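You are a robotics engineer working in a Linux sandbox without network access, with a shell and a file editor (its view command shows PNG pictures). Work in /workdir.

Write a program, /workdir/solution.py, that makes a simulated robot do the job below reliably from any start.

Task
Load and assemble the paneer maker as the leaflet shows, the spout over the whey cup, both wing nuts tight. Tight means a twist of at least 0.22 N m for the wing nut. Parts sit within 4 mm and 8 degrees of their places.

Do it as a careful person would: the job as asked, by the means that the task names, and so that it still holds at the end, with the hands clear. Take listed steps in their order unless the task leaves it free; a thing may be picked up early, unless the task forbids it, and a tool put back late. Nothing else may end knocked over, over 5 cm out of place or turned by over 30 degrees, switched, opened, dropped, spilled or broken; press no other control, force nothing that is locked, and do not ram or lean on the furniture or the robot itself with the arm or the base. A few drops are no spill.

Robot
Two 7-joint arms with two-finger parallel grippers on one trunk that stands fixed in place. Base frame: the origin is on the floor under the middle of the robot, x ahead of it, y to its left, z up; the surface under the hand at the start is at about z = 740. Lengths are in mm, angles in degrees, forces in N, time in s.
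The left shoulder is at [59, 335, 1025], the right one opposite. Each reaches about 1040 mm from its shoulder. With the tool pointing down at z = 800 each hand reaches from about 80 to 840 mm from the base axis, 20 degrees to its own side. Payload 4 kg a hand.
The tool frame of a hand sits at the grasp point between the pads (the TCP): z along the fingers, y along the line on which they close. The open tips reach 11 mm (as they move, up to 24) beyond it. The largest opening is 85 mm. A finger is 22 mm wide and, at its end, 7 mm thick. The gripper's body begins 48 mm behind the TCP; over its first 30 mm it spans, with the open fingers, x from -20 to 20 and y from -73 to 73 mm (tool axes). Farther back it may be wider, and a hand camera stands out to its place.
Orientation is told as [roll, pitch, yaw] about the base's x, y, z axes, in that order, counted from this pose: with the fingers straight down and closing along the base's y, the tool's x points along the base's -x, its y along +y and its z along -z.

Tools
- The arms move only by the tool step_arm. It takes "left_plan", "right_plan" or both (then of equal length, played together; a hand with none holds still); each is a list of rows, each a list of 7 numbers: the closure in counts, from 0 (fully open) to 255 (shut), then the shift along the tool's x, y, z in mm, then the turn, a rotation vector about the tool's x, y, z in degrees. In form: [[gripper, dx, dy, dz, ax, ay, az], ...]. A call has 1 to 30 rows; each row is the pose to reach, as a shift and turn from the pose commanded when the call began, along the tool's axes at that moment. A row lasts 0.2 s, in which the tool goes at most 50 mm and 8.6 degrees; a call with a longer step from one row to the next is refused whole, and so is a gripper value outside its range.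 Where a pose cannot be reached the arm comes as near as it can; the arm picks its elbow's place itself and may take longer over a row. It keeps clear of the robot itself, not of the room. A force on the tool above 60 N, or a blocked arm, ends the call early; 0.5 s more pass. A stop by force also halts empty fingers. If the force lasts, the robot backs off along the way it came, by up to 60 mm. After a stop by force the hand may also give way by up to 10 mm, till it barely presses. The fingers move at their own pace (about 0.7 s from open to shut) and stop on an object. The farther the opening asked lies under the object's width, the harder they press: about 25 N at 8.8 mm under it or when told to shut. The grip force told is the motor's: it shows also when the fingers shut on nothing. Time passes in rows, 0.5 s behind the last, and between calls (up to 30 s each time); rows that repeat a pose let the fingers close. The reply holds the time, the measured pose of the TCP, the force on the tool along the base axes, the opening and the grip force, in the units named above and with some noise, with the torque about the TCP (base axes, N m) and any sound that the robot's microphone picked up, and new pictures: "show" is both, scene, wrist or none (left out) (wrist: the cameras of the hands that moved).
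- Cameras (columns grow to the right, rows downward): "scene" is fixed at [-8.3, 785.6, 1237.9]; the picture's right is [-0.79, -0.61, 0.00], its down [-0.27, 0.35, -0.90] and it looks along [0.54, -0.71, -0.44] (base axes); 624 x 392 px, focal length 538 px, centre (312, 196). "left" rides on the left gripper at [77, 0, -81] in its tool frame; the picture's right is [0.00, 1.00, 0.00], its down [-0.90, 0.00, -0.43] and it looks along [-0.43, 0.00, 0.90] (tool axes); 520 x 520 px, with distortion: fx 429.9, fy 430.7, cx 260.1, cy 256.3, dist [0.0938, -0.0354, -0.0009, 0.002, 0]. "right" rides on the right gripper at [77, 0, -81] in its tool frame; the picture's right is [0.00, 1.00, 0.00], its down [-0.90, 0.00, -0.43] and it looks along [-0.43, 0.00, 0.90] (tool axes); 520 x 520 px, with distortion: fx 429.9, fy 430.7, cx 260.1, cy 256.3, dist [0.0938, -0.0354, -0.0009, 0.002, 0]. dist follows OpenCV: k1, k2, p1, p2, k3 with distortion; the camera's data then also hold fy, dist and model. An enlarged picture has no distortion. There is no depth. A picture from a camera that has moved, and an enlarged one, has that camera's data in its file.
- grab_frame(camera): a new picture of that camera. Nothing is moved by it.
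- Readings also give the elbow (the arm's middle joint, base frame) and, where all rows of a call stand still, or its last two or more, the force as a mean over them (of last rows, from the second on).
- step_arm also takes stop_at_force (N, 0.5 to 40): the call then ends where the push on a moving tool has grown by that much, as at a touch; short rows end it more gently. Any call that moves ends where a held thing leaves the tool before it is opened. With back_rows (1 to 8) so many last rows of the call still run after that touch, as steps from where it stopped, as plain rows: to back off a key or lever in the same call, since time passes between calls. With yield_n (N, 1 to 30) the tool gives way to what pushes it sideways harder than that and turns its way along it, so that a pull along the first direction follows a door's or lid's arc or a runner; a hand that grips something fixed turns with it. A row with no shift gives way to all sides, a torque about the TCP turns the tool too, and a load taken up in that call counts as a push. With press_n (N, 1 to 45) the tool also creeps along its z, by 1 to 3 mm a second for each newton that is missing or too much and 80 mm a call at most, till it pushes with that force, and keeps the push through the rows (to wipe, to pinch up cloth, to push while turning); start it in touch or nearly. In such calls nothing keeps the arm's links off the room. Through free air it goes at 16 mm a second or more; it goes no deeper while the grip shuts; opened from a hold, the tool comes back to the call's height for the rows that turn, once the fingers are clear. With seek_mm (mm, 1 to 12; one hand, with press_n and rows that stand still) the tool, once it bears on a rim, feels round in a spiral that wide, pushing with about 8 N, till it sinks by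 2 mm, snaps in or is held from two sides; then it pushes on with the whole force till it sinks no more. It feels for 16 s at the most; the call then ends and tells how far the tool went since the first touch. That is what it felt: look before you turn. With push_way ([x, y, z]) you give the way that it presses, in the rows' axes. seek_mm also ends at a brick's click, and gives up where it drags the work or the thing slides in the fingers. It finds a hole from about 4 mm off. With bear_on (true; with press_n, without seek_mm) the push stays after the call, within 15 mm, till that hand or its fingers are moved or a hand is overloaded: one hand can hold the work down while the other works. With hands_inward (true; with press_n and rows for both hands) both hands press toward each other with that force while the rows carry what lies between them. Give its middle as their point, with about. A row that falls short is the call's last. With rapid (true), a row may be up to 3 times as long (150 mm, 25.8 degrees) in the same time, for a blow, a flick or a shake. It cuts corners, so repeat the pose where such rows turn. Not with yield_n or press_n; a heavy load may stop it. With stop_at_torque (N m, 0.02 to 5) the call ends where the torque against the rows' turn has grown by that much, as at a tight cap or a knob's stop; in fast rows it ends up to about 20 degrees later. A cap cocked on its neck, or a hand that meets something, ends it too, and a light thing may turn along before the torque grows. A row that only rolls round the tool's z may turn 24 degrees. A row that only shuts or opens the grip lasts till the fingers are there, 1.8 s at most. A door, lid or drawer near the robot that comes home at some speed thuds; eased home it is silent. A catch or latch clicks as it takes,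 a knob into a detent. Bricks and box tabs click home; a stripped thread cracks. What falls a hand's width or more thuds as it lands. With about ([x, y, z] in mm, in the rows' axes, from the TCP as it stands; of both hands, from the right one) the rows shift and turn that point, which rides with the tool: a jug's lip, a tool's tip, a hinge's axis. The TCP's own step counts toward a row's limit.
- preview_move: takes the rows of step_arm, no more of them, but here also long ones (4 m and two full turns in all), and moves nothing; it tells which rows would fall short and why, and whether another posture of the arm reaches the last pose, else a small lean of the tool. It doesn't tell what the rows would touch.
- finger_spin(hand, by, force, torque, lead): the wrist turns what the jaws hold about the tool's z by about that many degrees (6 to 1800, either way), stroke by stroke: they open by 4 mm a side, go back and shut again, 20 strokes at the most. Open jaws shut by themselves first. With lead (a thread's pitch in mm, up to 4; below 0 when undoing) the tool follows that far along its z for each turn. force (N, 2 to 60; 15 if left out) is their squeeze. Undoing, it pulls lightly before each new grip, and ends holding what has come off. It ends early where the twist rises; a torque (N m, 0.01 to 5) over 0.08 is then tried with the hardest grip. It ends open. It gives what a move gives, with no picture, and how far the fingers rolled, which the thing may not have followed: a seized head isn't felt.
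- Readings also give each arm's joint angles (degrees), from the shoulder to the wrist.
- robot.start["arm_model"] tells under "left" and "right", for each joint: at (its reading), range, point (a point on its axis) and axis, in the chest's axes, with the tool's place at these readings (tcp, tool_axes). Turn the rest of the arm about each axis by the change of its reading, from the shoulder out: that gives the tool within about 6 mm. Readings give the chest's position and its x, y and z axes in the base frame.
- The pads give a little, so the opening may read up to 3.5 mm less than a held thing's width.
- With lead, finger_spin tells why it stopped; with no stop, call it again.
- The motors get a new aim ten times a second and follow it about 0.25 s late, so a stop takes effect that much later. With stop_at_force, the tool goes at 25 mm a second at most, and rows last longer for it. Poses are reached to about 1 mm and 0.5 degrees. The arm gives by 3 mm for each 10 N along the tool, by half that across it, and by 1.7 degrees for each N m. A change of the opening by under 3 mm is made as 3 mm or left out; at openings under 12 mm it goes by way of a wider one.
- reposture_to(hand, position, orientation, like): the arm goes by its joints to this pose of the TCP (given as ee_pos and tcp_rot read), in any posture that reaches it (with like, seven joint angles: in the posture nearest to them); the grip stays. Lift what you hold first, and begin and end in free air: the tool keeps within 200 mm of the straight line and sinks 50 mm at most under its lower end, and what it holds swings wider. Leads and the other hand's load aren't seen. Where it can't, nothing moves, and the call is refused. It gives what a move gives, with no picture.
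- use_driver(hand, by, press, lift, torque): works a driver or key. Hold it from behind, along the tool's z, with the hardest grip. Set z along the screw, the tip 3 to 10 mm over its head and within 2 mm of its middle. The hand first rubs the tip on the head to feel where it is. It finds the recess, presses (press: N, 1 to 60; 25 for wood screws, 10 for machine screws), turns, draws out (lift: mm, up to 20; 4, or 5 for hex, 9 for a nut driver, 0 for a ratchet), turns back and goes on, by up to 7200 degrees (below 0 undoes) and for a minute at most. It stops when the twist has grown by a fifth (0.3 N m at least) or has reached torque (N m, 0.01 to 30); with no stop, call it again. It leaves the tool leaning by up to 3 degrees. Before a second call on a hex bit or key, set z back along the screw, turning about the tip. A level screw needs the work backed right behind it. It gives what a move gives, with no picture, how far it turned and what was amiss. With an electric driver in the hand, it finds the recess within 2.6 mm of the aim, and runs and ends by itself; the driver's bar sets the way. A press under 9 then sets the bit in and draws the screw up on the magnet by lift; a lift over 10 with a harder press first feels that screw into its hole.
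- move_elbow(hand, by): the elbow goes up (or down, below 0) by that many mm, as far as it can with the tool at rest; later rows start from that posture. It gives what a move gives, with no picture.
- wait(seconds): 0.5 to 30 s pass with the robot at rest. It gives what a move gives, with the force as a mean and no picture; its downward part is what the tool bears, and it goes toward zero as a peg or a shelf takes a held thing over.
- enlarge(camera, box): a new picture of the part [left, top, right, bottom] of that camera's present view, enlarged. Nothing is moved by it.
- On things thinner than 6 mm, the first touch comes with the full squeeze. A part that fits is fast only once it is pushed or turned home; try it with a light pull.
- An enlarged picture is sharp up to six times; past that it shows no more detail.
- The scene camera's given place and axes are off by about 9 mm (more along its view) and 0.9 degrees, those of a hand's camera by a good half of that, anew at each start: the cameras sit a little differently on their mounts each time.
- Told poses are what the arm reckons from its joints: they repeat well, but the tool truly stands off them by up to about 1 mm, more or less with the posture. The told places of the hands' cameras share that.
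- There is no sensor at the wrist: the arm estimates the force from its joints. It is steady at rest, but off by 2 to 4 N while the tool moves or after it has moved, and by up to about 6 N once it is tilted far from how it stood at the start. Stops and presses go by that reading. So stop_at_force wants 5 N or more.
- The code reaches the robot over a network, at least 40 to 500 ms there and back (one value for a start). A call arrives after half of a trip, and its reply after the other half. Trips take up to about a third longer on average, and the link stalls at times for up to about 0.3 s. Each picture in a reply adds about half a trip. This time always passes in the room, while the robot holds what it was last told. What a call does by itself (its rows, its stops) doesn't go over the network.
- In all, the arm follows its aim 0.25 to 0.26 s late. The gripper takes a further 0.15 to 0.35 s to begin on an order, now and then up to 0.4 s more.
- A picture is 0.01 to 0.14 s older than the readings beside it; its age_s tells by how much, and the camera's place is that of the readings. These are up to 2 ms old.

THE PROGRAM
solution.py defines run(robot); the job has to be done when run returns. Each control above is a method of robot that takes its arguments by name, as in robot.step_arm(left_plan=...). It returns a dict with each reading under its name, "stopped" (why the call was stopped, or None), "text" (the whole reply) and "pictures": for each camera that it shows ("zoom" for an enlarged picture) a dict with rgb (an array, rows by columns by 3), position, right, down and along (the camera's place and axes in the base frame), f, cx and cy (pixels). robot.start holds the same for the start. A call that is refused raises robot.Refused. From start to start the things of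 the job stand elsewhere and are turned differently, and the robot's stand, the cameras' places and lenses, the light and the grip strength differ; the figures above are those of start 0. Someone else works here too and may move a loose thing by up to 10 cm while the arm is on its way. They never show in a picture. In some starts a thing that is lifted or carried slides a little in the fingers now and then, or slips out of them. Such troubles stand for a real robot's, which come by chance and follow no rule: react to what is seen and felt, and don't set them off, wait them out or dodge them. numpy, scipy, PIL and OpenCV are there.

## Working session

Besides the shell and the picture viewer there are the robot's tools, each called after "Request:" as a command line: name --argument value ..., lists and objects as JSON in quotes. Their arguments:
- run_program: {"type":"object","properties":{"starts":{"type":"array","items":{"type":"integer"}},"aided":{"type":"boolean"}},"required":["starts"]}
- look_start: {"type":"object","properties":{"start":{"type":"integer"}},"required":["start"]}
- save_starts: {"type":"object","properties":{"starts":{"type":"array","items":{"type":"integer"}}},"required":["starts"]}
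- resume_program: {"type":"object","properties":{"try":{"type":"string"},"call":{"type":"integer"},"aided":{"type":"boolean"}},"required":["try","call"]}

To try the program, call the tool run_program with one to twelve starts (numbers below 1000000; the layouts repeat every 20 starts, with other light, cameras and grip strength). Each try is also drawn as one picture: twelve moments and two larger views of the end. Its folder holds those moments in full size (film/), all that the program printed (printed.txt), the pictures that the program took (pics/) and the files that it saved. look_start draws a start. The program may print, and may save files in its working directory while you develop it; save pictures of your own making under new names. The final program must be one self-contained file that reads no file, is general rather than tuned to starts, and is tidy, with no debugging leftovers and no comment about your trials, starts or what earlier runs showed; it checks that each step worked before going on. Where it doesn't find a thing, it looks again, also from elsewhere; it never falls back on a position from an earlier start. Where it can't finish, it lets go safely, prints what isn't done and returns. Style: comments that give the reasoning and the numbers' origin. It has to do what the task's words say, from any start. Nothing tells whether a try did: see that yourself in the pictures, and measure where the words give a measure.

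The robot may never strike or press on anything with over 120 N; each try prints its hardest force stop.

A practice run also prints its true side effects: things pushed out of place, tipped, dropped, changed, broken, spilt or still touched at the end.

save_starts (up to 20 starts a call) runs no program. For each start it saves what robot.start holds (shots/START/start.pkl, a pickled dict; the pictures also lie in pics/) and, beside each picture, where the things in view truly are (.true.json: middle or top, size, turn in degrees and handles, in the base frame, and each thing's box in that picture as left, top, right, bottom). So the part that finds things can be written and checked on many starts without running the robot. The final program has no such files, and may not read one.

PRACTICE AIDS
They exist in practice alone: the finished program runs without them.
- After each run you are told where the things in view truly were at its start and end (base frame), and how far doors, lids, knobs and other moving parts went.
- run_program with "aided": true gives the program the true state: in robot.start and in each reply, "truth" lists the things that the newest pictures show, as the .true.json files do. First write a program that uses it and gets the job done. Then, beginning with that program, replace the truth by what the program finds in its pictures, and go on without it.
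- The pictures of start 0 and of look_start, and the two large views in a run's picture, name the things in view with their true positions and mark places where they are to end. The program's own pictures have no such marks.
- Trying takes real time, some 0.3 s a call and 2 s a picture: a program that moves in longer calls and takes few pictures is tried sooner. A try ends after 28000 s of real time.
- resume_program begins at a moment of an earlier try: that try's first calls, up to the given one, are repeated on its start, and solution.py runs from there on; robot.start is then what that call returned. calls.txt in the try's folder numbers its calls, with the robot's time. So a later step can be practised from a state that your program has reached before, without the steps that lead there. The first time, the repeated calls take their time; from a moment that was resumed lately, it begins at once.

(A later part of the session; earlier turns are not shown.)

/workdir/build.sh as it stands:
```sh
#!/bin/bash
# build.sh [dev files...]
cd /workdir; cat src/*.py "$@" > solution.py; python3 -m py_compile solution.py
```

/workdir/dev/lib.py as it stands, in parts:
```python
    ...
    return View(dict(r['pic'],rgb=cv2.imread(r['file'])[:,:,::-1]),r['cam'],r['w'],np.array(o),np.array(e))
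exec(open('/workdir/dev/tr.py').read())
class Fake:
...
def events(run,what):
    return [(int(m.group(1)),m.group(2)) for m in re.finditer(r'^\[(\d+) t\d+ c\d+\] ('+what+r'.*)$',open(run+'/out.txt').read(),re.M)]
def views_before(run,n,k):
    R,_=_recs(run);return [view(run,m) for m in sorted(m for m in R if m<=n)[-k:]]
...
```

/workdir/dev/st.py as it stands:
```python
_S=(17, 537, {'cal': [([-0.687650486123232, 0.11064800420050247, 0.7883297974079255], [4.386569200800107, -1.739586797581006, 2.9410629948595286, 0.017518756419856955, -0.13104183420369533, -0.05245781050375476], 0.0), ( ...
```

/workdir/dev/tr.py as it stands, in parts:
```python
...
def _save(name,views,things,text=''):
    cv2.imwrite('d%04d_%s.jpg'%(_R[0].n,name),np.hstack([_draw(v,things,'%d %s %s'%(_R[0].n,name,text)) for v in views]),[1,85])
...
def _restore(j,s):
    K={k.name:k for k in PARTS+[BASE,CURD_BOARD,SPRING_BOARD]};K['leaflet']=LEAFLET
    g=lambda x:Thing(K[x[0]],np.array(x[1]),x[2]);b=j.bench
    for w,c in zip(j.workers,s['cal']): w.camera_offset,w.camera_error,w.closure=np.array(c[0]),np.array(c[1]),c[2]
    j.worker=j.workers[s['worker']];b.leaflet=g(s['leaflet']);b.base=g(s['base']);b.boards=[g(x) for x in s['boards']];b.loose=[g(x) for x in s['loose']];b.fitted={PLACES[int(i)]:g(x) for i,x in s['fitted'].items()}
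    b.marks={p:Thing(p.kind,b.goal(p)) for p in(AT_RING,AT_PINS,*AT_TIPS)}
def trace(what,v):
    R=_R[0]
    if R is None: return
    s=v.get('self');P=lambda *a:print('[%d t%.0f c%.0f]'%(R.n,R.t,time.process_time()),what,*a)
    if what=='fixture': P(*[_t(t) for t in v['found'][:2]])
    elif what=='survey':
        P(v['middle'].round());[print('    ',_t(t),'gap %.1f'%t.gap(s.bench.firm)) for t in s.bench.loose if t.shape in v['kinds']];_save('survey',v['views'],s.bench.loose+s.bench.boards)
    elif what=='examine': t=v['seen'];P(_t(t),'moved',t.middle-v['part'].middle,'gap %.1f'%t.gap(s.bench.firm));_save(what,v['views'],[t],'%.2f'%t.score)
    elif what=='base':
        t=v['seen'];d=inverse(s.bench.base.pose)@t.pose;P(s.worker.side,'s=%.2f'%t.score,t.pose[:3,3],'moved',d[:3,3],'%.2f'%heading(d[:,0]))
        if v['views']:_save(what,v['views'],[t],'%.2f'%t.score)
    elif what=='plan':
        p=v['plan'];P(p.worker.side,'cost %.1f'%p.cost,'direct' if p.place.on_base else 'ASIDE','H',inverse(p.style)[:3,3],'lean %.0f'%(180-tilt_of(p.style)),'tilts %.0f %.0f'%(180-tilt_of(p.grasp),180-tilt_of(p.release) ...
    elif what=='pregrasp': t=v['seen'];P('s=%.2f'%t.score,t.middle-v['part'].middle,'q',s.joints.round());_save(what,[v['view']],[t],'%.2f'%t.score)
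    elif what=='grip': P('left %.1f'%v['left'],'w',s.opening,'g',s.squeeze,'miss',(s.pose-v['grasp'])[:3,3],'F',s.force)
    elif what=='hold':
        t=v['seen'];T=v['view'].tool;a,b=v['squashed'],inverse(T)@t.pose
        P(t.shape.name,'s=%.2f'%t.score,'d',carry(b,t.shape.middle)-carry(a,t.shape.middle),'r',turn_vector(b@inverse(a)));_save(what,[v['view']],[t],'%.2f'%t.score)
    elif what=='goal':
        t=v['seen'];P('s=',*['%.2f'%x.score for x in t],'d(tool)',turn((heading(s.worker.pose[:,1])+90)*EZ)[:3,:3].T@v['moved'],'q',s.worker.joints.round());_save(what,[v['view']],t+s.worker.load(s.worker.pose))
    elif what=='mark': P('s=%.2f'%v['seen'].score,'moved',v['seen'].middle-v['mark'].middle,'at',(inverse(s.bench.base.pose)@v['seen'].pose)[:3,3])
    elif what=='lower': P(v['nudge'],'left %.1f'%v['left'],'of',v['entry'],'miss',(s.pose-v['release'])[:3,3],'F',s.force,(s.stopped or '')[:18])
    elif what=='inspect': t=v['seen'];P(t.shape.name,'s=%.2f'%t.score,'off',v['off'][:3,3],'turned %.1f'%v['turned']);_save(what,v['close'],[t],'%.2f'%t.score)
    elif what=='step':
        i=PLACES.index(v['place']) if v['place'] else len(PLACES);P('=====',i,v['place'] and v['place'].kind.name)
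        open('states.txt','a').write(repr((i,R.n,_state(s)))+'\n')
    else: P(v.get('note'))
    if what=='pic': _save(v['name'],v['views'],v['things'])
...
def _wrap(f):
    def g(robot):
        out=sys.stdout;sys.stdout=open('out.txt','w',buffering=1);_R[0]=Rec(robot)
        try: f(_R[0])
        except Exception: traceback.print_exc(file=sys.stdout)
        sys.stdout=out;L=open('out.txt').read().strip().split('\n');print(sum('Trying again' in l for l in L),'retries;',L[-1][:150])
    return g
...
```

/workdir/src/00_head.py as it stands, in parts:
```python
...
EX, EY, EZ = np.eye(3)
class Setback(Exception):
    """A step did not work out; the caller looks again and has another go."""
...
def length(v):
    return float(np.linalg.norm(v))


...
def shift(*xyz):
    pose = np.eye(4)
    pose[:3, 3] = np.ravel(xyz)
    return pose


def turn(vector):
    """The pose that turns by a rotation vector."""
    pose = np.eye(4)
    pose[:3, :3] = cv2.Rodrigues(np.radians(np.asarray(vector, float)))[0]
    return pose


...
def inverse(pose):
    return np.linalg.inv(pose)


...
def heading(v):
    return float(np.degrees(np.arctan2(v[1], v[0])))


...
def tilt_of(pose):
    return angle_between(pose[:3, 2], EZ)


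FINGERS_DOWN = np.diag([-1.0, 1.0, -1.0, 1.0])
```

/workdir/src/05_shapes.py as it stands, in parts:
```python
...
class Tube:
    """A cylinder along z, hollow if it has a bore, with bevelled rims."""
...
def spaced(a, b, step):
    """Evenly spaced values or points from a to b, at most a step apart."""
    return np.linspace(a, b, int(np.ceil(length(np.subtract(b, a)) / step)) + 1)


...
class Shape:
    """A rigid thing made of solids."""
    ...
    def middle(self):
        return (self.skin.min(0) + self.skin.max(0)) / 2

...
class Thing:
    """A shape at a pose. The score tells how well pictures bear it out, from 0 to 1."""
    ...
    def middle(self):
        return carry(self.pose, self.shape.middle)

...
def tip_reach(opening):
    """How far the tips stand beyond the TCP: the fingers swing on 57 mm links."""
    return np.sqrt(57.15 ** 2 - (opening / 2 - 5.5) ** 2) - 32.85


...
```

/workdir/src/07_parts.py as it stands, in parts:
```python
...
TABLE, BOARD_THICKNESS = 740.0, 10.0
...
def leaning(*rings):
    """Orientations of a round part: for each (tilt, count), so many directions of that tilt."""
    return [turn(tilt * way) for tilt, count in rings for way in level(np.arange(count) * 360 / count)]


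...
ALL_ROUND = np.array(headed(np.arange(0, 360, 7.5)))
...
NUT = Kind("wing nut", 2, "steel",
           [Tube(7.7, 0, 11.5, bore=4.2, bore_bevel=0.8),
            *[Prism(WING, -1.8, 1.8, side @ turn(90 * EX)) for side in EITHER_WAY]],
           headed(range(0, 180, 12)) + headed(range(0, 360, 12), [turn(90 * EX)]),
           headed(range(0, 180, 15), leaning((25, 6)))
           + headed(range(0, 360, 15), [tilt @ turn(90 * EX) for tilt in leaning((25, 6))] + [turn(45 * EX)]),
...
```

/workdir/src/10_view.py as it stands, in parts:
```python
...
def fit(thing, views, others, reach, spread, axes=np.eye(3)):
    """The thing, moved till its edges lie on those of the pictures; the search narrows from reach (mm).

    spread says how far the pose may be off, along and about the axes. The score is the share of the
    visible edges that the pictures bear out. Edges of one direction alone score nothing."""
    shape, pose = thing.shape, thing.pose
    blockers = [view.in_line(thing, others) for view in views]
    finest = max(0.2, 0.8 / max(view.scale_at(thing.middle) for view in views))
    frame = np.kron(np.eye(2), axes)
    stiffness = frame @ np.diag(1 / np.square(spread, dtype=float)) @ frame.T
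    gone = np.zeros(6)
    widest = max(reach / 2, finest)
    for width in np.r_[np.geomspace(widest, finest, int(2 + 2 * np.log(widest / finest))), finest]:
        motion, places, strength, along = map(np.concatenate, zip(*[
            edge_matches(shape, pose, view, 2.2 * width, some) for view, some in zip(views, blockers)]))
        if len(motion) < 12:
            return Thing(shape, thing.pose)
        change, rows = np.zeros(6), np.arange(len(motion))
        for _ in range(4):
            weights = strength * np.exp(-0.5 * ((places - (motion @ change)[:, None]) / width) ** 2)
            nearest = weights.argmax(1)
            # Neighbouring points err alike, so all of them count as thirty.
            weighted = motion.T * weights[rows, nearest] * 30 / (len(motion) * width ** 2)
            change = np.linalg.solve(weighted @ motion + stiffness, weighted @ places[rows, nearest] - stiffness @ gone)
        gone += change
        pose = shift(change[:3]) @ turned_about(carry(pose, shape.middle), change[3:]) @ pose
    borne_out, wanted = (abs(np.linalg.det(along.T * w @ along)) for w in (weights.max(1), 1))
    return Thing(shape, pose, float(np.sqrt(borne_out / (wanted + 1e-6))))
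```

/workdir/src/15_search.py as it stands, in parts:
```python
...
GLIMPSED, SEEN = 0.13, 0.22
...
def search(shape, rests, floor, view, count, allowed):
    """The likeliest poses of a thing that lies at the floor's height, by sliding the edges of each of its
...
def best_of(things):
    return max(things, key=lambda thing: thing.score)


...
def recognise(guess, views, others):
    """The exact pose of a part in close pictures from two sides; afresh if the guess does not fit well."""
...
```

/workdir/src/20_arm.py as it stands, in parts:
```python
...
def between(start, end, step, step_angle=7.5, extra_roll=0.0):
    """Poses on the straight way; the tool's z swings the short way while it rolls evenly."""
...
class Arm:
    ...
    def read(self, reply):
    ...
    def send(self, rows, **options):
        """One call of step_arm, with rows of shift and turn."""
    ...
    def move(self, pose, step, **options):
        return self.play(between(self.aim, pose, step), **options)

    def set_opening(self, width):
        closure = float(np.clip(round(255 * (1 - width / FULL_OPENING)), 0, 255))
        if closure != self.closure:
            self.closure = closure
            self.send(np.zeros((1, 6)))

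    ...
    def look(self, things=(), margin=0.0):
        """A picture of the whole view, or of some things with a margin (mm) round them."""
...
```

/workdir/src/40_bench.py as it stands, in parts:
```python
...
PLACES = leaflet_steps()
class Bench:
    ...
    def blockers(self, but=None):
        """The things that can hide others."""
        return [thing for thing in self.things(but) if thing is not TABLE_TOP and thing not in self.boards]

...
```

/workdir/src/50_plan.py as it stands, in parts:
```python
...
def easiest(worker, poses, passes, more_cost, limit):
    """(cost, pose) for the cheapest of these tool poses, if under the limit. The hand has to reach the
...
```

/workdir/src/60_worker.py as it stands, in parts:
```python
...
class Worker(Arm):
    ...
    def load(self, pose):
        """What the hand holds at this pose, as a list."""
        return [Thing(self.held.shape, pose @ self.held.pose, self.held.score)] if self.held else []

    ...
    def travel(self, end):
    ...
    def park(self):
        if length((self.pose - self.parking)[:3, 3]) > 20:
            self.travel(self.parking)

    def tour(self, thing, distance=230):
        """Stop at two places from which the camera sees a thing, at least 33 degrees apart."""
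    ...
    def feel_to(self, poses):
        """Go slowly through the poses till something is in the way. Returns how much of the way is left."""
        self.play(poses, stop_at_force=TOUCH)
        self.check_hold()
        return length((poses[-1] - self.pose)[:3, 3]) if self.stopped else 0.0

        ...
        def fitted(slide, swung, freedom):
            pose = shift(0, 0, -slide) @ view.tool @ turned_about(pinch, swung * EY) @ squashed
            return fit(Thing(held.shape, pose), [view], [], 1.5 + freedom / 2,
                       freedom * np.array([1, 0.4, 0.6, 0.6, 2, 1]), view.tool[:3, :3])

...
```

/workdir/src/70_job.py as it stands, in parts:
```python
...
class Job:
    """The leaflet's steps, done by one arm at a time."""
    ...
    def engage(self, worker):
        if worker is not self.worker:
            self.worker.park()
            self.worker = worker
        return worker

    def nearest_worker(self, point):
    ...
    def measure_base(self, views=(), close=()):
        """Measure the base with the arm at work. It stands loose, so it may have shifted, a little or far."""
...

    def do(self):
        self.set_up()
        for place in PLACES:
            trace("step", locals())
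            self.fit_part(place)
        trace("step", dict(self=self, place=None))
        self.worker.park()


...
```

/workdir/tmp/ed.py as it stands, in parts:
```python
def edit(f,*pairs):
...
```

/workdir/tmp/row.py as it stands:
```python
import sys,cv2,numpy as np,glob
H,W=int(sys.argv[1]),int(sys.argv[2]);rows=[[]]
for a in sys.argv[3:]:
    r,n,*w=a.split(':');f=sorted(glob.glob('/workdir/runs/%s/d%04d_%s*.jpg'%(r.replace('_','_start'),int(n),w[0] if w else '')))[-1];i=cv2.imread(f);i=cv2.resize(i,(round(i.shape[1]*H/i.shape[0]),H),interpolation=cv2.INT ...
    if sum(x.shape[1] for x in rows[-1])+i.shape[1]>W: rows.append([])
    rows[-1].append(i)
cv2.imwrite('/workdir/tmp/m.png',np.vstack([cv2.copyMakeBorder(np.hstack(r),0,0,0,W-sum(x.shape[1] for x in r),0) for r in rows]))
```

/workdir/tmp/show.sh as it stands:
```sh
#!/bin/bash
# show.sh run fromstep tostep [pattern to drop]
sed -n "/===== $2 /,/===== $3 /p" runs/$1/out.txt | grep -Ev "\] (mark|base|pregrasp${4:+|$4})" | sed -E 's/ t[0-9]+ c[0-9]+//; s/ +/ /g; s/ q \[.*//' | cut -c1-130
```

View /workdir/tmp/m.png

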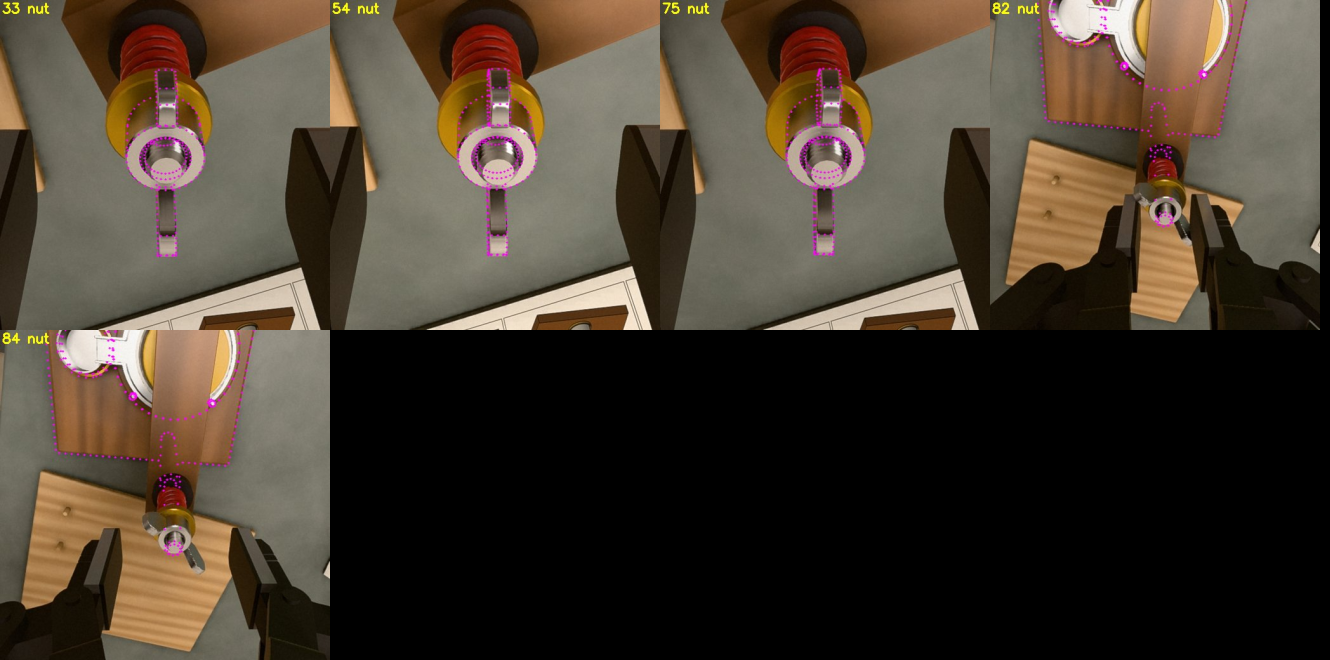

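```bash
cd /workdir && cat > src/65_nuts.py <<'E'


# ---------------------------------------------------------------- screwing down a wing nut
# A rigid grip would drag the light base about. So the jaws stay loosely round the hub, as a fork,
# and the pads' edges push the wings.

FORK, CLEAR_OF_WINGS = 22, 50     # openings; the hub is 15.4 mm wide and the wings span 39.6 mm
STROKE = 180 + 38                 # half a turn, and the play before the pads' edges meet the wings
NUT_SEAT = 195.0                  # the top of the washer
# The task asks for 0.22 N m. A reading errs by 0.1 N m, anew after each move, so a mean of three has to be well over.
TIGHT = 0.5


def fork_pose(worker, nut):
    """Where the strokes begin: upright if the arm reaches, and with the last joint's range evenly shared."""
    poses = shift(nut.middle) @ np.array([lean @ spin for lean in leaning((0, 1), (5, 8), (10, 12)) for spin in ALL_ROUND])
    poses = poses @ FINGERS_DOWN @ shift(0, 0, -tip_reach(FORK))
    pose = easiest(worker, poses, [poses @ turn(STROKE * EZ), poses @ turn(STROKE / 2 * EZ), poses @ shift(0, 0, -20)],
                   lambda pose: 0, np.inf)[1]
    if pose is None:
        raise Setback("the wing nut is out of reach")
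    return pose


def follow_nut(worker, nut):
    """The nut as it sits now. It can only have turned and sunk, unless the base has been moved."""
    view = worker.look([nut], 14)
    for turns in (range(0, 180, 10), [0]):
        nut = best_of(fit(Thing(NUT, nut.pose @ turn(angle * EZ)), [view], [], 2, (0.5, 0.5, 2, 0.1, 0.1, 10)) for angle in turns)
    trace("nut", locals())
    if nut.score < SEEN:
        raise Setback("the wing nut is not between the fingers")
    return nut


def felt_twist(worker):
    """The mean resistance over three small turns."""
    return np.mean([worker.roll(1.5, 1.5) for _ in range(3)])


def turn_gently(worker, angle, idle):
    """Turn the fork, and stop if the nut comes tight. idle: what the twist reads without load."""
    for step in np.diff(spaced(0, angle, 30)):
        worker.roll(step, 5, stop_at_torque=0.4)
        for _ in range(8):
            if worker.squeeze < 0.7:      # a nut that resists pries the jaws apart, which is felt much sooner
                break
            twist = felt_twist(worker) - idle
            trace("twist", dict(note=(twist, worker.squeeze, worker.opening)))
            if twist > TIGHT:
                return True
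    return False


def screw_down(worker, nut):
    """Turn a nut on its post till it is tight on the washer. Returns it as it then sits."""
    home = fork_pose(worker, nut)
    worker.set_opening(CLEAR_OF_WINGS)
    worker.travel(home @ shift(0, 0, -20))
    home = shift(-nut.middle) @ home
    idle, tight, resisted = [], False, False
    for _ in range(24):      # it has 8 mm to go, at 1.25 mm a turn
        nut = follow_nut(worker, nut)
        gap = nut.pose[2, 3] - TABLE - NUT_SEAT
        if tight:
            break
        if worker.feel_to(between(worker.aim, shift(nut.middle) @ home, 4)) > 2.5:
            break
        start = (heading((inverse(worker.aim) @ nut.pose)[:, 0]) + 20) % 180 - 20
        idle.append(worker.roll(start, 24))
        worker.set_opening(FORK)
        if gap < 1.2 or resisted:
            tight = turn_gently(worker, STROKE - start, np.mean(idle))
        else:
            worker.roll(STROKE - start, 24, stop_at_torque=0.55)
            resisted = bool(worker.stopped)
        worker.set_opening(CLEAR_OF_WINGS)
        idle.append(worker.roll(30 - (heading((inverse(home) @ worker.aim)[:, 0]) + 30) % 360, 24))
    worker.move(worker.aim @ shift(0, 0, -20), 8)
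    if not tight or gap > 2:
        raise Setback("the wing nut has not come tight on its washer")
    return nut
E
python3 - <<'E'
import sys;sys.path.insert(0,'/workdir/tmp');from ed import edit
edit('/workdir/src/20_arm.py',"    def set_opening(",'''    def roll(self, angle, step, **options):
        """Turn about the tool's z alone. Returns the torque that is then felt against a clockwise turn."""
        self.send(np.outer(spaced(0, angle or 1e-3, step)[1:], [0, 0, 0, 0, 0, 1]), **options)
        return -self.torque @ self.pose[:3, 2]

    def set_opening(''')
edit('/workdir/src/70_job.py',"    def do(self):",'''    def tighten(self, place):
        bench = self.bench
        for _ in range(3):
            try:
                worker = self.engage(min(self.workers, key=lambda one: length(bench.fitted[place].middle - one.shoulder)))
                self.measure_base()
                nut = bench.fitted[place]
                nut = recognise(nut, [worker.look([nut], 10) for _ in worker.tour(nut)], bench.blockers(nut))
                bench.fitted[place] = screw_down(worker, nut)
                return
            except Setback as why:
                print(f"Trying again: {why}.")
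        raise Setback("a wing nut could not be tightened")

    def do(self):''',
'''        self.worker.park()


def run''','''        for place in PLACES[-2:]:
            self.tighten(place)
        self.worker.park()


def run''')
edit('/workdir/dev/tr.py',"    elif what=='step':","""    elif what=='nut': t=v['nut'];P('s=%.2f'%t.score,t.pose[:3,3]-TABLE*EZ,'h %.0f'%heading(t.pose[:,0]),v['worker'].joints[[2,6]]);_save(what,[v['view']],[t])
    elif what=='step':""")
E
cat > dev/x5.py <<'E'
def _x(robot):
    j=Job(robot);_restore(j,_S);b=j.bench
    for p in PLACES[-2:]: j.tighten(p)
    A=j.worker;nut=b.fitted[p]
    for i in range(3): robot.wait(seconds=30);nut=follow_nut(A,nut)
    A.move(A.aim@shift(0,0,20),5);A.roll((heading((inverse(A.aim)@nut.pose)[:,0])+20)%180-20,24);A.set_opening(22);A.roll(28,8)
    for i in range(22):
        print(i*3,'%.2f'%A.roll(3,3),A.squeeze,A.opening,A.force)
        if i%5==4: _save('base',[A.look()],[b.base])
    A.set_opening(50);A.move(A.aim@shift(0,0,-30),5)
run=_wrap(_x)
E
./build.sh dev/rec.py dev/tr.py dev/st.py dev/x5.py
```

```text
(no output)
```

Request:
resume_program --try "022_start3" --call 537 --aided true

```text
start 3: the program ran to its end; ended at 1598 s after 369 calls; force stops 0; side effects: none; picture: runs/027_start3/film.png
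truly, at the start (base frame, mm): paneer maker base middle [562.0, -78.0, 846.0], turned -75.0 degrees; drip dish middle [698.0, 312.0, 758.0], turned -9.0 degrees; whey cup middle [553.0, -334.0, 762.0], turned 123.0 degrees; drain disc middle [479.0, 109.0, 753.0], turned -138.0 degrees; cake of curd middle [556.0, 335.0, 758.0], turned 175.0 degrees; drain disc middle [486.0, 202.0, 754.0], turned -45.0 degrees; cake of curd middle [462.0, 337.0, 754.0], turned -29.0 degrees; cheese hoop middle [731.0, 141.0, 781.0], turned -9.0 degrees; follower middle [567.0, 129.0, 768.0], turned 90.0 degrees; press bar middle [712.0, -360.0, 757.0], turned -90.0 degrees; spring seat middle [555.0, -276.0, 754.0], turned 162.0 degrees; press spring middle [468.0, -374.0, 755.0], turned 5.0 degrees; thick washer middle [631.0, -305.0, 752.0], turned 29.0 degrees; press spring middle [460.0, -440.0, 755.0], turned 101.0 degrees; wing nut middle [457.0, -331.0, 750.0], turned 91.0 degrees; wing nut middle [563.0, -429.0, 758.0], turned -73.0 degrees
truly, at the end (base frame, mm): paneer maker base middle [527.0, -69.0, 846.0], turned -103.0 degrees; drip dish middle [541.0, -73.0, 798.0], turned -102.0 degrees; whey cup middle [471.0, -57.0, 774.0], turned 116.0 degrees; cheese hoop middle [553.0, -77.0, 825.0], turned -59.0 degrees; follower middle [553.0, -77.0, 860.0], turned 49.0 degrees; press bar middle [551.0, -75.0, 886.0], turned 77.0 degrees; spring seat middle [535.0, -152.0, 897.0], turned 148.0 degrees; press spring middle [570.0, 4.0, 916.0], turned 33.0 degrees; spring seat middle [569.0, 3.0, 897.0], turned -143.0 degrees; press spring middle [534.0, -152.0, 916.0], turned 82.0 degrees; thick washer middle [569.0, 4.0, 933.0], turned 167.0 degrees; wing nut middle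 [569.0, 4.0, 946.0], turned 44.0 degrees; wing nut middle [534.0, -152.0, 946.0], turned 127.0 degrees; curd board middle [619.0, 223.0, 745.0], turned -89.0 degrees; paneer leaflet middle [935.0, -46.0, 873.0], turned -78.0 degrees; spring board middle [617.0, -360.0, 751.0], turned -90.0 degrees
0 retries; 63 0.58 18.4 24.0 [ 3.4 -3.3  0.8]
```

```bash
cd /workdir && cat runs/027_start3/out.txt | grep -v "] mark" | sed -E 's/ +/ /g; s/None//; s/np.float64//; s/(\.[0-9]{2})[0-9]+/\1/g' | cut -c1-110; grep -i -E -o "(sound|crack|click|thud)[^|]*" runs/027_start3/calls_full.txt | sort | uniq -c
```

```text
[4 t988 c1] base right s=0.46 [563.7 -77.13 740. ] moved [ 0.25 -0.91 0. ] -0.19
[12 t1002 c2] nut s=0.57 [ 607.34 -148.08 201.36] h 14 [-27.5 98.3]
[19 t1015 c3] nut s=0.65 [ 607.4 -147.79 201.49] h 126 [-65.1 82.5]
[26 t1027 c3] nut s=0.63 [ 607.29 -147.82 200.8 ] h 125 [-62.4 83. ]
[33 t1039 c3] nut s=0.66 [ 607.18 -147.65 200.35] h 126 [-62.9 82.3]
[40 t1051 c3] nut s=0.67 [ 607.11 -147.7 199.87] h 127 [-66.9 81.2]
[47 t1063 c3] nut s=0.66 [ 607.38 -147.22 199.04] h 126 [-62.8 82.8]
[54 t1074 c4] nut s=0.64 [ 607.16 -147.58 198.87] h 126 [-61.1 83.3]
[61 t1088 c4] nut s=0.65 [ 607.33 -147.56 198.04] h 125 [-63. 82.4]
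[68 t1101 c4] nut s=0.60 [ 607.27 -147.69 197.26] h 126 [-58. 84.4]
[75 t1113 c4] nut s=0.59 [ 607.37 -147.68 196.18] h 126 [-62. 82.9]
[83 t1123 c4] twist ((0.03), 1.3, 22.8)
[86 t1125 c4] twist ((0.04), 1.4, 22.8)
[89 t1128 c4] twist ((0.01), 0.4, 22.8)
[95 t1136 c4] twist ((0.01), 0.5, 22.4)
[99 t1140 c4] twist ((-0.01), 0.5, 22.8)
[104 t1150 c5] nut s=0.54 [ 607.53 -147.9 195.32] h -74 [-65.7 81.5]
[112 t1159 c5] twist ((-0.02), 0.4, 21.9)
[117 t1165 c5] twist ((0.24), 1.2, 21.9)
[120 t1167 c5] twist ((0.27), 1.0, 21.9)
[123 t1170 c5] twist ((0.26), 0.9, 21.9)
[126 t1172 c5] twist ((0.28), 0.2, 21.9)
[130 t1176 c5] twist ((0.16), 0.5, 21.9)
[134 t1180 c5] twist ((0.26), 1.4, 22.4)
[137 t1183 c5] twist ((0.24), 0.9, 21.9)
[140 t1185 c5] twist ((0.24), 0.2, 21.9)
[144 t1189 c5] twist ((0.14), 0.3, 21.9)
[147 t1196 c5] nut s=0.53 [ 607.54 -147.79 194.42] h 83 [-66.6 81.1]
[158 t1210 c5] twist ((0.18), 0.7, 22.4)
[161 t1213 c5] twist ((0.15), 1.0, 22.4)
[164 t1215 c5] twist ((0.15), 1.2, 22.4)
[167 t1218 c5] twist ((0.09), 0.5, 21.9)
[171 t1225 c5] nut s=0.55 [ 607.54 -147.89 193.89] h 107 [-62.7 82.1]
[180 t1236 c5] twist ((0.05), 0.0, 22.4)
[184 t1241 c5] twist ((0.26), 0.9, 22.8)
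[187 t1243 c5] twist ((0.24), 1.5, 22.8)
[190 t1246 c5] twist ((0.34), 2.0, 23.1)
[193 t1248 c5] twist ((0.37), 2.2, 23.1)
[196 t1252 c5] twist ((0.18), 0.0, 21.9)
[201 t1258 c5] twist ((0.20), 0.1, 25.7)
[205 t1263 c5] twist ((0.30), 25.1, 22.4)
[208 t1266 c5] twist ((0.48), 15.3, 24.5)
[211 t1269 c5] twist ((0.87), 15.1, 24.5)
[214 t1274 c6] nut s=0.55 [ 607.04 -148.4 193.17] h 153 [-58.1 83.5]
[220 t1286 c6] base left s=0.53 [564.61 -75.89 740. ] moved [-0.98 1.15 0. ] 0.04
[227 t1299 c7] nut s=0.59 [570.1 7.59 202.94] h 125 [ 2.2 -106.4]
[234 t1312 c7] nut s=0.64 [570.01 7.66 203.54] h -104 [ 60.7 -84.5]
[241 t1324 c7] nut s=0.67 [570.21 7.83 202.96] h -105 [ 55.1 -86. ]
[248 t1336 c8] nut s=0.67 [569.99 8.02 202.3 ] h -105 [ 55.3 -86. ]
[255 t1348 c8] nut s=0.67 [569.98 8.03 202.01] h -105 [ 59.2 -84.3]
[262 t1360 c8] nut s=0.64 [569.9 8.15 201.02] h -104 [ 53.7 -86.7]
[269 t1372 c8] nut s=0.64 [569.93 8.18 200.37] h -104 [ 53.5 -86.7]
[276 t1384 c9] nut s=0.63 [569.91 8.1 199.98] h -105 [ 53.9 -86.2]
[283 t1397 c9] nut s=0.60 [569.95 8.1 198.79] h -105 [ 53.8 -86.5]
[290 t1409 c9] nut s=0.58 [569.95 7.91 198.6 ] h -105 [ 54. -86.3]
[297 t1422 c9] nut s=0.55 [569.94 7.87 197.74] h -104 [ 54. -86.6]
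[304 t1434 c9] nut s=0.57 [570.03 7.86 197.39] h -105 [ 54.5 -85.9]
[311 t1446 c10] nut s=0.53 [570.06 7.75 196.39] h -105 [ 54.4 -86.2]
[318 t1458 c10] nut s=0.49 [569.97 7.32 195.38] h -82 [ 58.1 -84.3]
[327 t1470 c10] twist ((0.74), 15.8, 23.6)
[330 t1474 c10] nut s=0.54 [569.97 7.4 195.09] h -87 [ 60.3 -83.1]
[333 t1507 c10] nut s=0.55 [569.91 7.54 195.62] h -87 [ 60.1 -83.8]
[335 t1538 c10] nut s=0.55 [569.94 7.57 195.77] h -87 [ 60.1 -83.8]
[337 t1568 c11] nut s=0.55 [569.93 7.72 195.78] h -87 [ 60.1 -83.8]
0 0.08 0.2 21.6 [ 0.3 0.9 -0.3]
3 0.01 0.0 21.6 [-0.6 1. -0.1]
6 0.18 0.0 21.6 [-0.8 0.4 0. ]
9 0.13 1.9 22.8 [-0.6 0. -0.8]
12 0.76 14.2 24.0 [ 0.5 0. -0.4]
15 0.91 16.4 24.0 [ 0.4 -0.5 1. ]
18 0.89 17.2 24.0 [0.3 1. 0.8]
21 0.71 16.7 24.0 [ 0.5 -0.6 0.9]
24 0.88 16.8 24.0 [0.7 0.6 0.1]
27 0.86 16.9 24.0 [ 1.4 -0.3 -0.4]
30 0.99 17.4 24.0 [ 3.4 2. -0.1]
33 1.02 18.4 24.5 [ 6.2 -0.7 0.8]
36 1.03 18.3 24.5 [ 4.9 -0.5 0.6]
39 0.76 18.2 24.5 [ 5.4 -2.5 1.1]
42 0.93 17.3 24.5 [ 6. -2. 0.6]
45 0.28 4.1 23.1 [0.2 1.1 1.2]
48 0.46 5.1 24.0 [ 1.1 -0.1 0.6]
51 0.77 19.1 24.0 [ 5.2 -0.1 1.6]
54 0.74 18.7 24.0 [ 5.6 -2.7 1.5]
57 0.85 18.6 24.0 [ 4.3 -3. 1. ]
60 0.91 18.5 24.0 [ 4.5 -3. 0.6]
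63 0.58 18.4 24.0 [ 3.4 -3.3 0.8]
```

```bash
cd /workdir && python3 - <<'E'
import sys;sys.path.insert(0,'/workdir/tmp');from ed import edit
edit('/workdir/src/65_nuts.py',"worker.squeeze < 0.7:      # a nut that resists pries the jaws apart, which is felt much sooner","worker.squeeze < 1.7:      # a nut that resists with 0.3 N m pries at the jaws with about 2 N","gap < 1.2","gap < 1.8")
E
for s in 0 14 4 3; do echo "-- $s"; tmp/show.sh 022_start$s 11 13 "plan|grip|survey" | grep -E "spring|lower|goal" | head -14 | cut -c1-115; done
```

```text
-- 0
[369] step ===== 11 press spring
[373] examine press spring s=0.44 [ 511.8 -290.9 762.1] tilt 8 moved [-1.9 1.41 -0.12] gap -3.9
[381] hold press spring s=0.64 d [-0.55 0.22 0.42] r [ 0.14 -1.59 0.04]
[381] goal s= 0.66 d(tool) [-0.11 0.13 0.06]
[383] lower (0, 0) left 48.2 of 52.0 miss [ 0.34 0.02 48.54] F [-0.4 1. 2.3] stopped in row 10 
[384] lower (-1, 0) left 19.1 of 52.0 miss [ 0.64 -1.28 19.44] F [0.4 0.2 1. ] stopped in row 23 
[385] lower (1, 0) left 19.3 of 52.0 miss [ 0.14 -0.18 19.54] F [ 0.7 -2.8 1.8] stopped in row 8 (
[386] lower (0, 1) left 19.4 of 52.0 miss [ 0.44 0.92 19.64] F [0.1 0.7 2.3] stopped in row 7 (
[387] lower (0, -1) left 0.0 of 52.0 miss [-0.46 0.32 0.24] F [1. 0.6 1. ] 
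[396] inspect press spring s=0.31 off [-1.9 9.68 -0.86] turned 20.7
[402] inspect press spring s=0.42 off [ 2.33 2.27 -1.97] turned 5.8
[408] inspect press spring s=0.48 off [ 1.5 1.33 -0.98] turned 2.9
[408] step ===== 12 press spring
[412] examine press spring s=0.44 [ 398.9 -174.5 763.4] tilt 7 moved [-0.59 2.87 1.55] gap -2.5
-- 14
[361] step ===== 11 press spring
[365] examine press spring s=0.45 [ 412.6 -290.3 754.4] tilt 4 moved [ 0.75 -0.28 1.71] gap -1.2
[373] hold press spring s=0.56 d [-0.34 0.61 0.37] r [ 0.65 -0.28 0.09]
[373] goal s= 0.61 d(tool) [-0.24 0.19 0.11]
[376] lower (0, 0) left 0.0 of 52.0 miss [-0.11 -0.39 0.33] F [-1. 0.6 1. ] 
[385] inspect press spring s=0.39 off [-2.91 4.47 -3.33] turned 12.0
[391] inspect press spring s=0.39 off [-3.31 5.19 -3.5 ] turned 13.7
[397] inspect press spring s=0.41 off [ 7.88 -0.98 -1.63] turned 14.8
Trying again: the press spring does not sit right.
[401] examine press spring s=0.51 [496.8 36.9 916.7] tilt 3 moved [1.21 1.13 1.23] gap -6.4
Trying again: the press spring is not where it seemed to be.
[405] examine press spring s=0.40 [ 615.2 -194.1 761.7] tilt 5 moved [-0.62 1.21 1.29] gap -4.0
[413] hold press spring s=0.76 d [-2.04 0.22 -0.14] r [-0. -2.85 0.02]
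[413] goal s= 0.62 d(tool) [-0.06 0.13 0.06]
-- 4
[689] step ===== 11 press spring
[693] examine press spring s=0.46 [ 568.4 -126.9 761.3] tilt 7 moved [ 1.7 -1.19 0.06] gap -7.9
Trying again: the press spring is not where it seemed to be.
[697] examine press spring s=0.41 [ 540.3 -163.9 762.4] tilt 5 moved [ 2.28 -1.16 1.67] gap -3.4
[706] examine press spring s=0.44 [ 540. -162.7 762.7] tilt 5 moved [-0.36 1.18 0.33] gap -3.0
[714] hold press spring s=0.61 d [-1.37 -0.59 0.12] r [-0.17 -1.38 -0.11]
[714] goal s= 0.73 d(tool) [-0.17 -0.03 0.05]
[717] lower (0, 0) left 0.0 of 52.0 miss [-0.27 -0.34 -0.39] F [-0.4 0.4 1.3] 
[726] inspect press spring s=0.42 off [ 0.16 7.68 -1.3 ] turned 16.9
[732] inspect press spring s=0.38 off [-3.17 -7.71 -1.84] turned 15.7
[738] inspect press spring s=0.41 off [-3.08 -7.4 -1.69] turned 14.9
Trying again: the press spring does not sit right.
[742] examine press spring s=0.33 [721.8 95.7 912.9] tilt 20 moved [ 1.29 -5.2 -1.71] gap -8.5
Trying again: the press spring is not where it seemed to be.
-- 3
[363] step ===== 11 press spring
[369] examine press spring s=0.48 [ 461.4 -439.8 752.5] tilt 3 moved [ 0.17 0.24 -1.25] gap -3.0
[378] hold press spring s=0.33 d [-0.41 -0.22 0.25] r [ 0.19 -0.26 -0.03]
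[378] goal s= 0.71 d(tool) [ 0.17 -0.49 0.03]
[381] lower (0, 0) left 0.0 of 52.0 miss [ 0.71 -0.49 -0.12] F [2. 2.7 1. ] 
[390] inspect press spring s=0.47 off [ 0.8 -0.79 1.65] turned 4.6
[390] step ===== 12 press spring
[394] examine press spring s=0.37 [ 468.1 -374. 752.9] tilt 3 moved [ -9.51 -0.78 -16.57] gap -2.6
[402] hold press spring s=0.77 d [-1.82 0.91 0.25] r [ 0.52 -4.88 0.03]
[402] goal s= 0.72 d(tool) [ 0.17 -0.08 0.03]
[404] lower (0, 0) left 48.4 of 52.0 miss [ 0.03 0.12 48.73] F [1.3 0.4 0.4] stopped in row 11 
[405] lower (-1, 0) left 19.8 of 52.0 miss [-2.07 0.12 20.03] F [-2.1 -0.1 0.2] stopped in row 23 
[406] lower (1, 0) left 19.9 of 52.0 miss [ 0.13 1.12 20.13] F [-3. -0.3 0.9] stopped in row 7 (
[407] lower (0, 1) left 19.9 of 52.0 miss [ 0.03 -0.08 20.23] F [ 2.2 -0.4 -0.2] stopped in row 7 (
```

```bash
cd /workdir && python3 tmp/row.py 260 1300 022_0:373 022_0:381:hold 022_0:396 022_14:385 022_14:413:hold 022_4:693 022_3:369 022_3:402:hold 022_4:726
```

```text
(no output)
```

View /workdir/tmp/m.png

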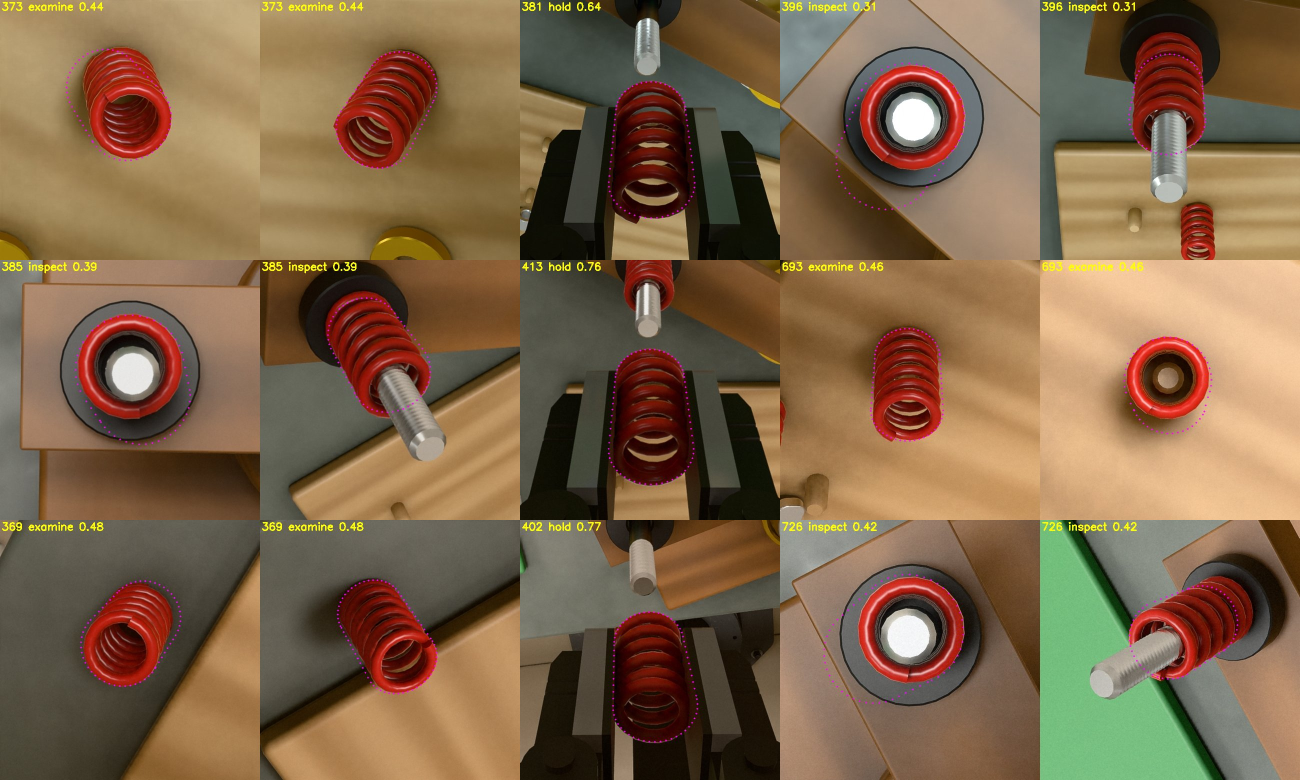

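```bash
cd /workdir && export OMP_NUM_THREADS=1 OPENBLAS_NUM_THREADS=1 && python3 - <<'E'
import sys;sys.path.insert(0,'/workdir/tmp');from ed import edit
edit('/workdir/src/10_view.py',"finest = max(0.2, 0.8","finest = max(0.7 if shape.outline_only else 0.2, 0.8")
E
cat > tmp/t8.py <<'E'
exec(open('/workdir/dev/lib.py').read())
D=[]
for s in(0,14,4,3):
    run=f'runs/022_start{s}'
    for n,l in events(run,'examine press spring'):
        m=np.array(re.search(r'\[([^\]]*)\]',l).group(1).split(),float)
        if m[2]<800: D.append((s,n,m,views_before(run,n,2)))
print(len(D))
for r,lo,hi,bv in[(9,0,30,1),(8.8,0,30,1),(8.6,0,30,1),(8.4,0,30,1),(8.6,0,29,1),(8.6,0,31,1),(8.6,0,30,1.5),(8.6,0,29,.6),(8.6,0,28,1)]:
    K=Shape(Tube(r,lo,hi,bevel=bv),outline_only=True);S=[];Z=[]
    for s,n,m,V in D:
        t=fit(Thing(K,shift(m-K.middle)),V,[],8,(10,10,8,.01,.01,1));S.append(t.score);Z.append(t.middle[2])
    print(r,lo,hi,bv,'%.3f'%np.mean(S),np.round(Z,1))
E
python3 tmp/t8.py
```

```text
18
9 0 30 1 0.541 [762.6 762.5 763.4 753.8 762.2 762.  762.  762.  762.9 763.3 762.6 763.3 762.4 762.9 761.  762.5 752.7 752.4]
8.8 0 30 1 0.637 [763.5 763.6 763.4 754.1 763.2 762.7 762.5 762.9 763.7 764.  763.4 764.  763.3 763.6 761.  763.3 753.1 752.9]
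8.6 0 30 1 0.730 [764.2 764.3 763.4 754.3 763.8 763.4 763.2 764.  764.2 764.4 764.3 764.5 763.9 763.9 761.  763.6 753.4 753.2]
8.4 0 30 1 0.793 [764.9 764.5 763.4 754.5 764.  763.8 763.8 764.4 764.4 764.6 764.7 764.8 764.1 764.1 761.  763.8 753.5 753.5]
8.6 0 29 1 0.772 [764.9 764.5 763.4 754.6 764.  763.8 763.9 764.2 764.5 764.6 764.6 764.7 764.1 764.1 761.  763.9 753.6 753.5]
8.6 0 31 1 0.675 [763.5 763.5 763.4 754.  763.3 762.6 762.3 762.9 763.7 764.  763.3 764.  763.4 763.6 761.  763.3 753.2 752.8]
8.6 0 30 1.5 0.772 [764.9 764.5 763.4 754.5 764.  763.8 763.9 764.2 764.5 764.6 764.6 764.8 764.1 764.1 761.  763.9 753.6 753.5]
8.6 0 29 0.6 0.740 [764.4 764.3 763.4 754.4 763.8 763.5 763.5 764.1 764.3 764.5 764.4 764.5 763.9 763.9 761.  763.7 753.4 753.3]
8.6 0 28 1 0.788 [765.2 764.6 763.4 755.  764.2 764.  764.3 764.3 764.7 764.8 764.7 765.  764.3 764.3 761.  764.1 753.9 753.9]
```

```bash
cd /workdir && export OMP_NUM_THREADS=1 OPENBLAS_NUM_THREADS=1 && python3 - <<'E'
import sys;sys.path.insert(0,'/workdir/tmp');from ed import edit
edit('/workdir/tmp/t8.py',("for r,lo,hi,bv in",None),'''for r,lo,hi,bv in[(8.4,0,30,1),(8.3,0,30,1),(8.2,0,30,1),(8.4,0,30,1.3),(8.3,0,30,1.3),(8.3,.5,29.5,1),(8.4,.5,29.5,1),(8.4,1,29,1),(8.1,0,30,1)]:
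    K=Shape(Tube(r,lo,hi,bevel=bv),outline_only=True);S=[];Z=[];T=[]
    for s,n,m,V in D:
        t=fit(Thing(K,shift(m-K.middle)),V,[],8,(10,10,8,.01,.01,1))
        if t.score<.2: continue
        S.append(t.score);Z.append(t.middle[2]%10)
        u=fit(t,V,[],4,(10,10,8,20,20,20));T.append(tilt_of(u.pose))
    print(r,lo,hi,bv,len(S),'%.3f'%np.mean(S),'z %.2f'%np.mean(Z),np.round(T,1))
''')
E
python3 tmp/t8.py
```

```text
18
8.4 0 30 1 16 0.892 z 4.21 [1.8 1.6 0.3 0.5 1.1 2.8 1.9 0.9 0.5 2.8 1.9 0.7 0.4 0.7 0.3 0.4]
8.3 0 30 1 16 0.908 z 4.31 [1.4 1.3 0.9 0.5 0.8 2.3 1.5 0.6 0.1 2.4 1.1 0.6 0.1 0.4 0.5 0.4]
8.2 0 30 1 16 0.910 z 4.39 [1.1 1.  1.6 0.5 0.7 1.7 1.2 0.4 0.3 1.6 0.3 0.6 0.5 0.3 0.6 0.6]
8.4 0 30 1.3 16 0.910 z 4.34 [1.4 1.2 1.  0.5 0.7 2.3 1.5 0.7 0.2 2.3 0.9 0.6 0.4 0.5 0.5 0.3]
8.3 0 30 1.3 16 0.918 z 4.42 [1.1 0.9 1.7 0.5 0.6 1.7 1.1 0.5 0.4 1.4 0.2 0.6 0.8 0.4 0.8 0.5]
8.3 0.5 29.5 1 16 0.918 z 4.51 [0.8 0.7 2.  0.5 0.5 1.3 0.9 0.6 0.7 0.8 0.9 0.6 1.3 0.6 0.9 0.6]
8.4 0.5 29.5 1 16 0.916 z 4.42 [1.2 1.  1.4 0.6 0.5 1.8 1.2 0.6 0.3 1.6 0.2 0.6 0.9 0.5 0.7 0.4]
8.4 1 29 1 16 0.907 z 4.66 [0.6 0.4 2.2 0.6 0.6 0.6 0.6 0.8 1.1 0.4 1.9 0.7 2.2 0.8 1.  0.6]
8.1 0 30 1 16 0.897 z 4.47 [0.7 0.6 2.2 0.6 0.8 1.2 0.8 0.4 0.7 0.7 0.6 0.7 1.  0.5 1.1 1. ]
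```

```bash
cd /workdir && grep -h "] lower (0, 0)" runs/0{18,19,20,21,22}_start*/out.txt | grep -E "of (74|60|52|22|8)\.0" | sed -E 's/.*left ([0-9.]+) of ([0-9.]+).*/\2:\1/' | sort | tr '\n' ' '; echo; cat tmp/plan_off.py; cat src/30_calib.py | head -30
```

```text
22.0:0.0 22.0:0.0 52.0:0.0 52.0:0.0 52.0:0.0 52.0:21.1 52.0:25.7 52.0:26.2 52.0:26.4 52.0:27.1 52.0:27.6 52.0:27.9 52.0:28.1 52.0:28.4 52.0:28.4 52.0:28.7 52.0:43.6 52.0:46.2 52.0:46.3 52.0:47.3 52.0:47.6 52.0:48.2 52.0:48.4 52.0:48.6 60.0:0.0 60.0:0.0 60.0:0.0 60.0:0.0 60.0:0.0 60.0:0.0 60.0:0.0 60.0:56.6 74.0:37.4 74.0:37.5 74.0:37.5 74.0:38.3 74.0:44.7 74.0:71.6 74.0:71.6 74.0:71.6 74.0:71.7 74.0:71.8 74.0:71.8 74.0:71.8 74.0:71.8 74.0:71.9 74.0:71.9 74.0:72.3 8.0:0.0 8.0:0.0 
exec(open('dev/lib.py').read())
R=pickle.load(open('tmp/cands.pkl','rb'))
class Fake:
    start=pickle.load(open('shots/0/start.pkl','rb'))
def why(j,p,pl):
    if not os.environ.get('WHY'): return
    print('WHY',p.shape.name,p.middle,'z',p.pose[:3,2],'x',p.pose[:3,0],'gap',p.gap(j.bench.firm),'goal',j.bench.goal(pl)[:3,3])
    b=j.bench;W=GRIPS[p.shape].width;sink=np.clip(p.gap(b.firm),-3,3)
    for w in j.workers:
      n=0
      for c,st in GRIPS[p.shape].styles:
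        lean=round(180-tilt_of(st))
        for P in shift(0,0,-sink)@p.pose@p.shape.twins[::max(1,len(p.shape.twins)//4)]@st:
            if P[2,2]<-.5 and w.leeway(P)[0]>-15 and n<14:
                n+=1;print('  ',w.side,'lean',lean,inverse(st)[:3,3],'tilt %.0f'%(180-tilt_of(P)),w.posture(P)[0].round(),'tips %.1f %.1f body %.1f fore %.1f'%(Thing(fingers(W,3.),P).gap(b.firm),Thing(fingers(W,3.),P).gap([t for t in b.loose if t is not p]),Thing(hand_body(W+6),P).gap(b.things(p)),w.forearm(P).gap(b.things(p))),'rel %.1f'%plan_release(w,p,st,pl)[0])
def one(i):
    out=[]
    j=Job(Fake);b=j.bench
    c=pickle.load(open(glob.glob(f'tmp/cal_00[678]_start{i}.pkl')[0],'rb'));b.leaflet=leaflet_from(np.vstack([c['left'][1],c['right'][1]]))
    def fx(K):
        p,s=R[i][K.name][0];return Thing(K,shift(*p[:2,3],740)@turn(heading(p[:,0])*EZ),s)
    b.base=fx(BASE);b.boards=[fx(CURD_BOARD),fx(SPRING_BOARD)]
    b.take_stock([right_way_up(Thing(K,p,s)) for K in PARTS for p,s in R[i][K.name] if K in(SPRING,NUT) or min(tilt_of(p),180-tilt_of(p) if K.either_end_up else 180)<(70 if K in(SEAT,WASHER) else 25)])
    b.marks={p:Thing(p.kind,b.goal(p)) for p in(AT_RING,AT_PINS,*AT_TIPS)}
    for pl in PLACES:
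        ps=[p for p in b.loose if p.shape is pl.kind]
        if ps:
            p=best_of(ps);t=time.time();j.worker=j.nearest_worker(p.middle)
            try:
                P=j.plan(p,pl,j.workers);out.append('%s:%s%s%.1f<%.0f/%.0fs'%(pl.kind.name.split()[-1][:4],P.worker.side[0].upper(),'' if P.place.on_base else '*',P.cost,180-tilt_of(P.style),time.time()-t))
            except Setback as e: out.append('%s:FAIL(%.0f)/%.0fs'%(pl.kind.name,tilt_of(p.pose),time.time()-t));why(j,p,pl)
            b.loose.remove(p)
        else: out.append('-')
        b.fitted[pl]=Thing(pl.kind,b.goal(pl))
    print(i,*out,flush=True)
import multiprocessing as mp
with mp.get_context('fork').Pool(2) as p: p.map(one,list(map(int,sys.argv[1:])),1)

# ---------------------------------------------------------------- calibration

CLEAR_HEIGHT = 1060.0     # TCP height that clears posts (212 over the table) and leaflet (275)


def aimed_at(target, direction, distance, roll):
    """The tool pose whose camera looks at the target along a direction."""
    camera = turn(swing(-EZ, direction)) @ turn(roll * EZ) @ FINGERS_DOWN @ turn(90 * EZ)
    camera[:3, 3] = target - distance * unit(direction)
    return camera @ inverse(MOUNT)


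def match_features(views, least):
    """Image directions (points, views, 2) of the features that at least so many views share; NaN: unseen."""
    sift, matcher = cv2.SIFT_create(1200, enable_precise_upscale=True), cv2.BFMatcher()
    pixels, marks = [], []
    for view in views:
        keys, described = sift.detectAndCompute(cv2.cvtColor(view.rgb, cv2.COLOR_RGB2GRAY), None)
        pixels.append(np.array([key.pt for key in keys]))
        marks.append(described)
    tracks = {}
    for i, j in itertools.combinations(range(len(views)), 2):
        if min(len(pixels[i]), len(pixels[j])) < 2:
            continue
        for best, second in matcher.knnMatch(marks[i], marks[j], k=2):
            if best.distance > 0.7 * second.distance:
                continue
            a, b = (i, best.queryIdx), (j, best.trainIdx)
            across = unit(np.cross(views[i].rays(pixels[i][a[1]]), views[j].rays(pixels[j][b[1]])))
```

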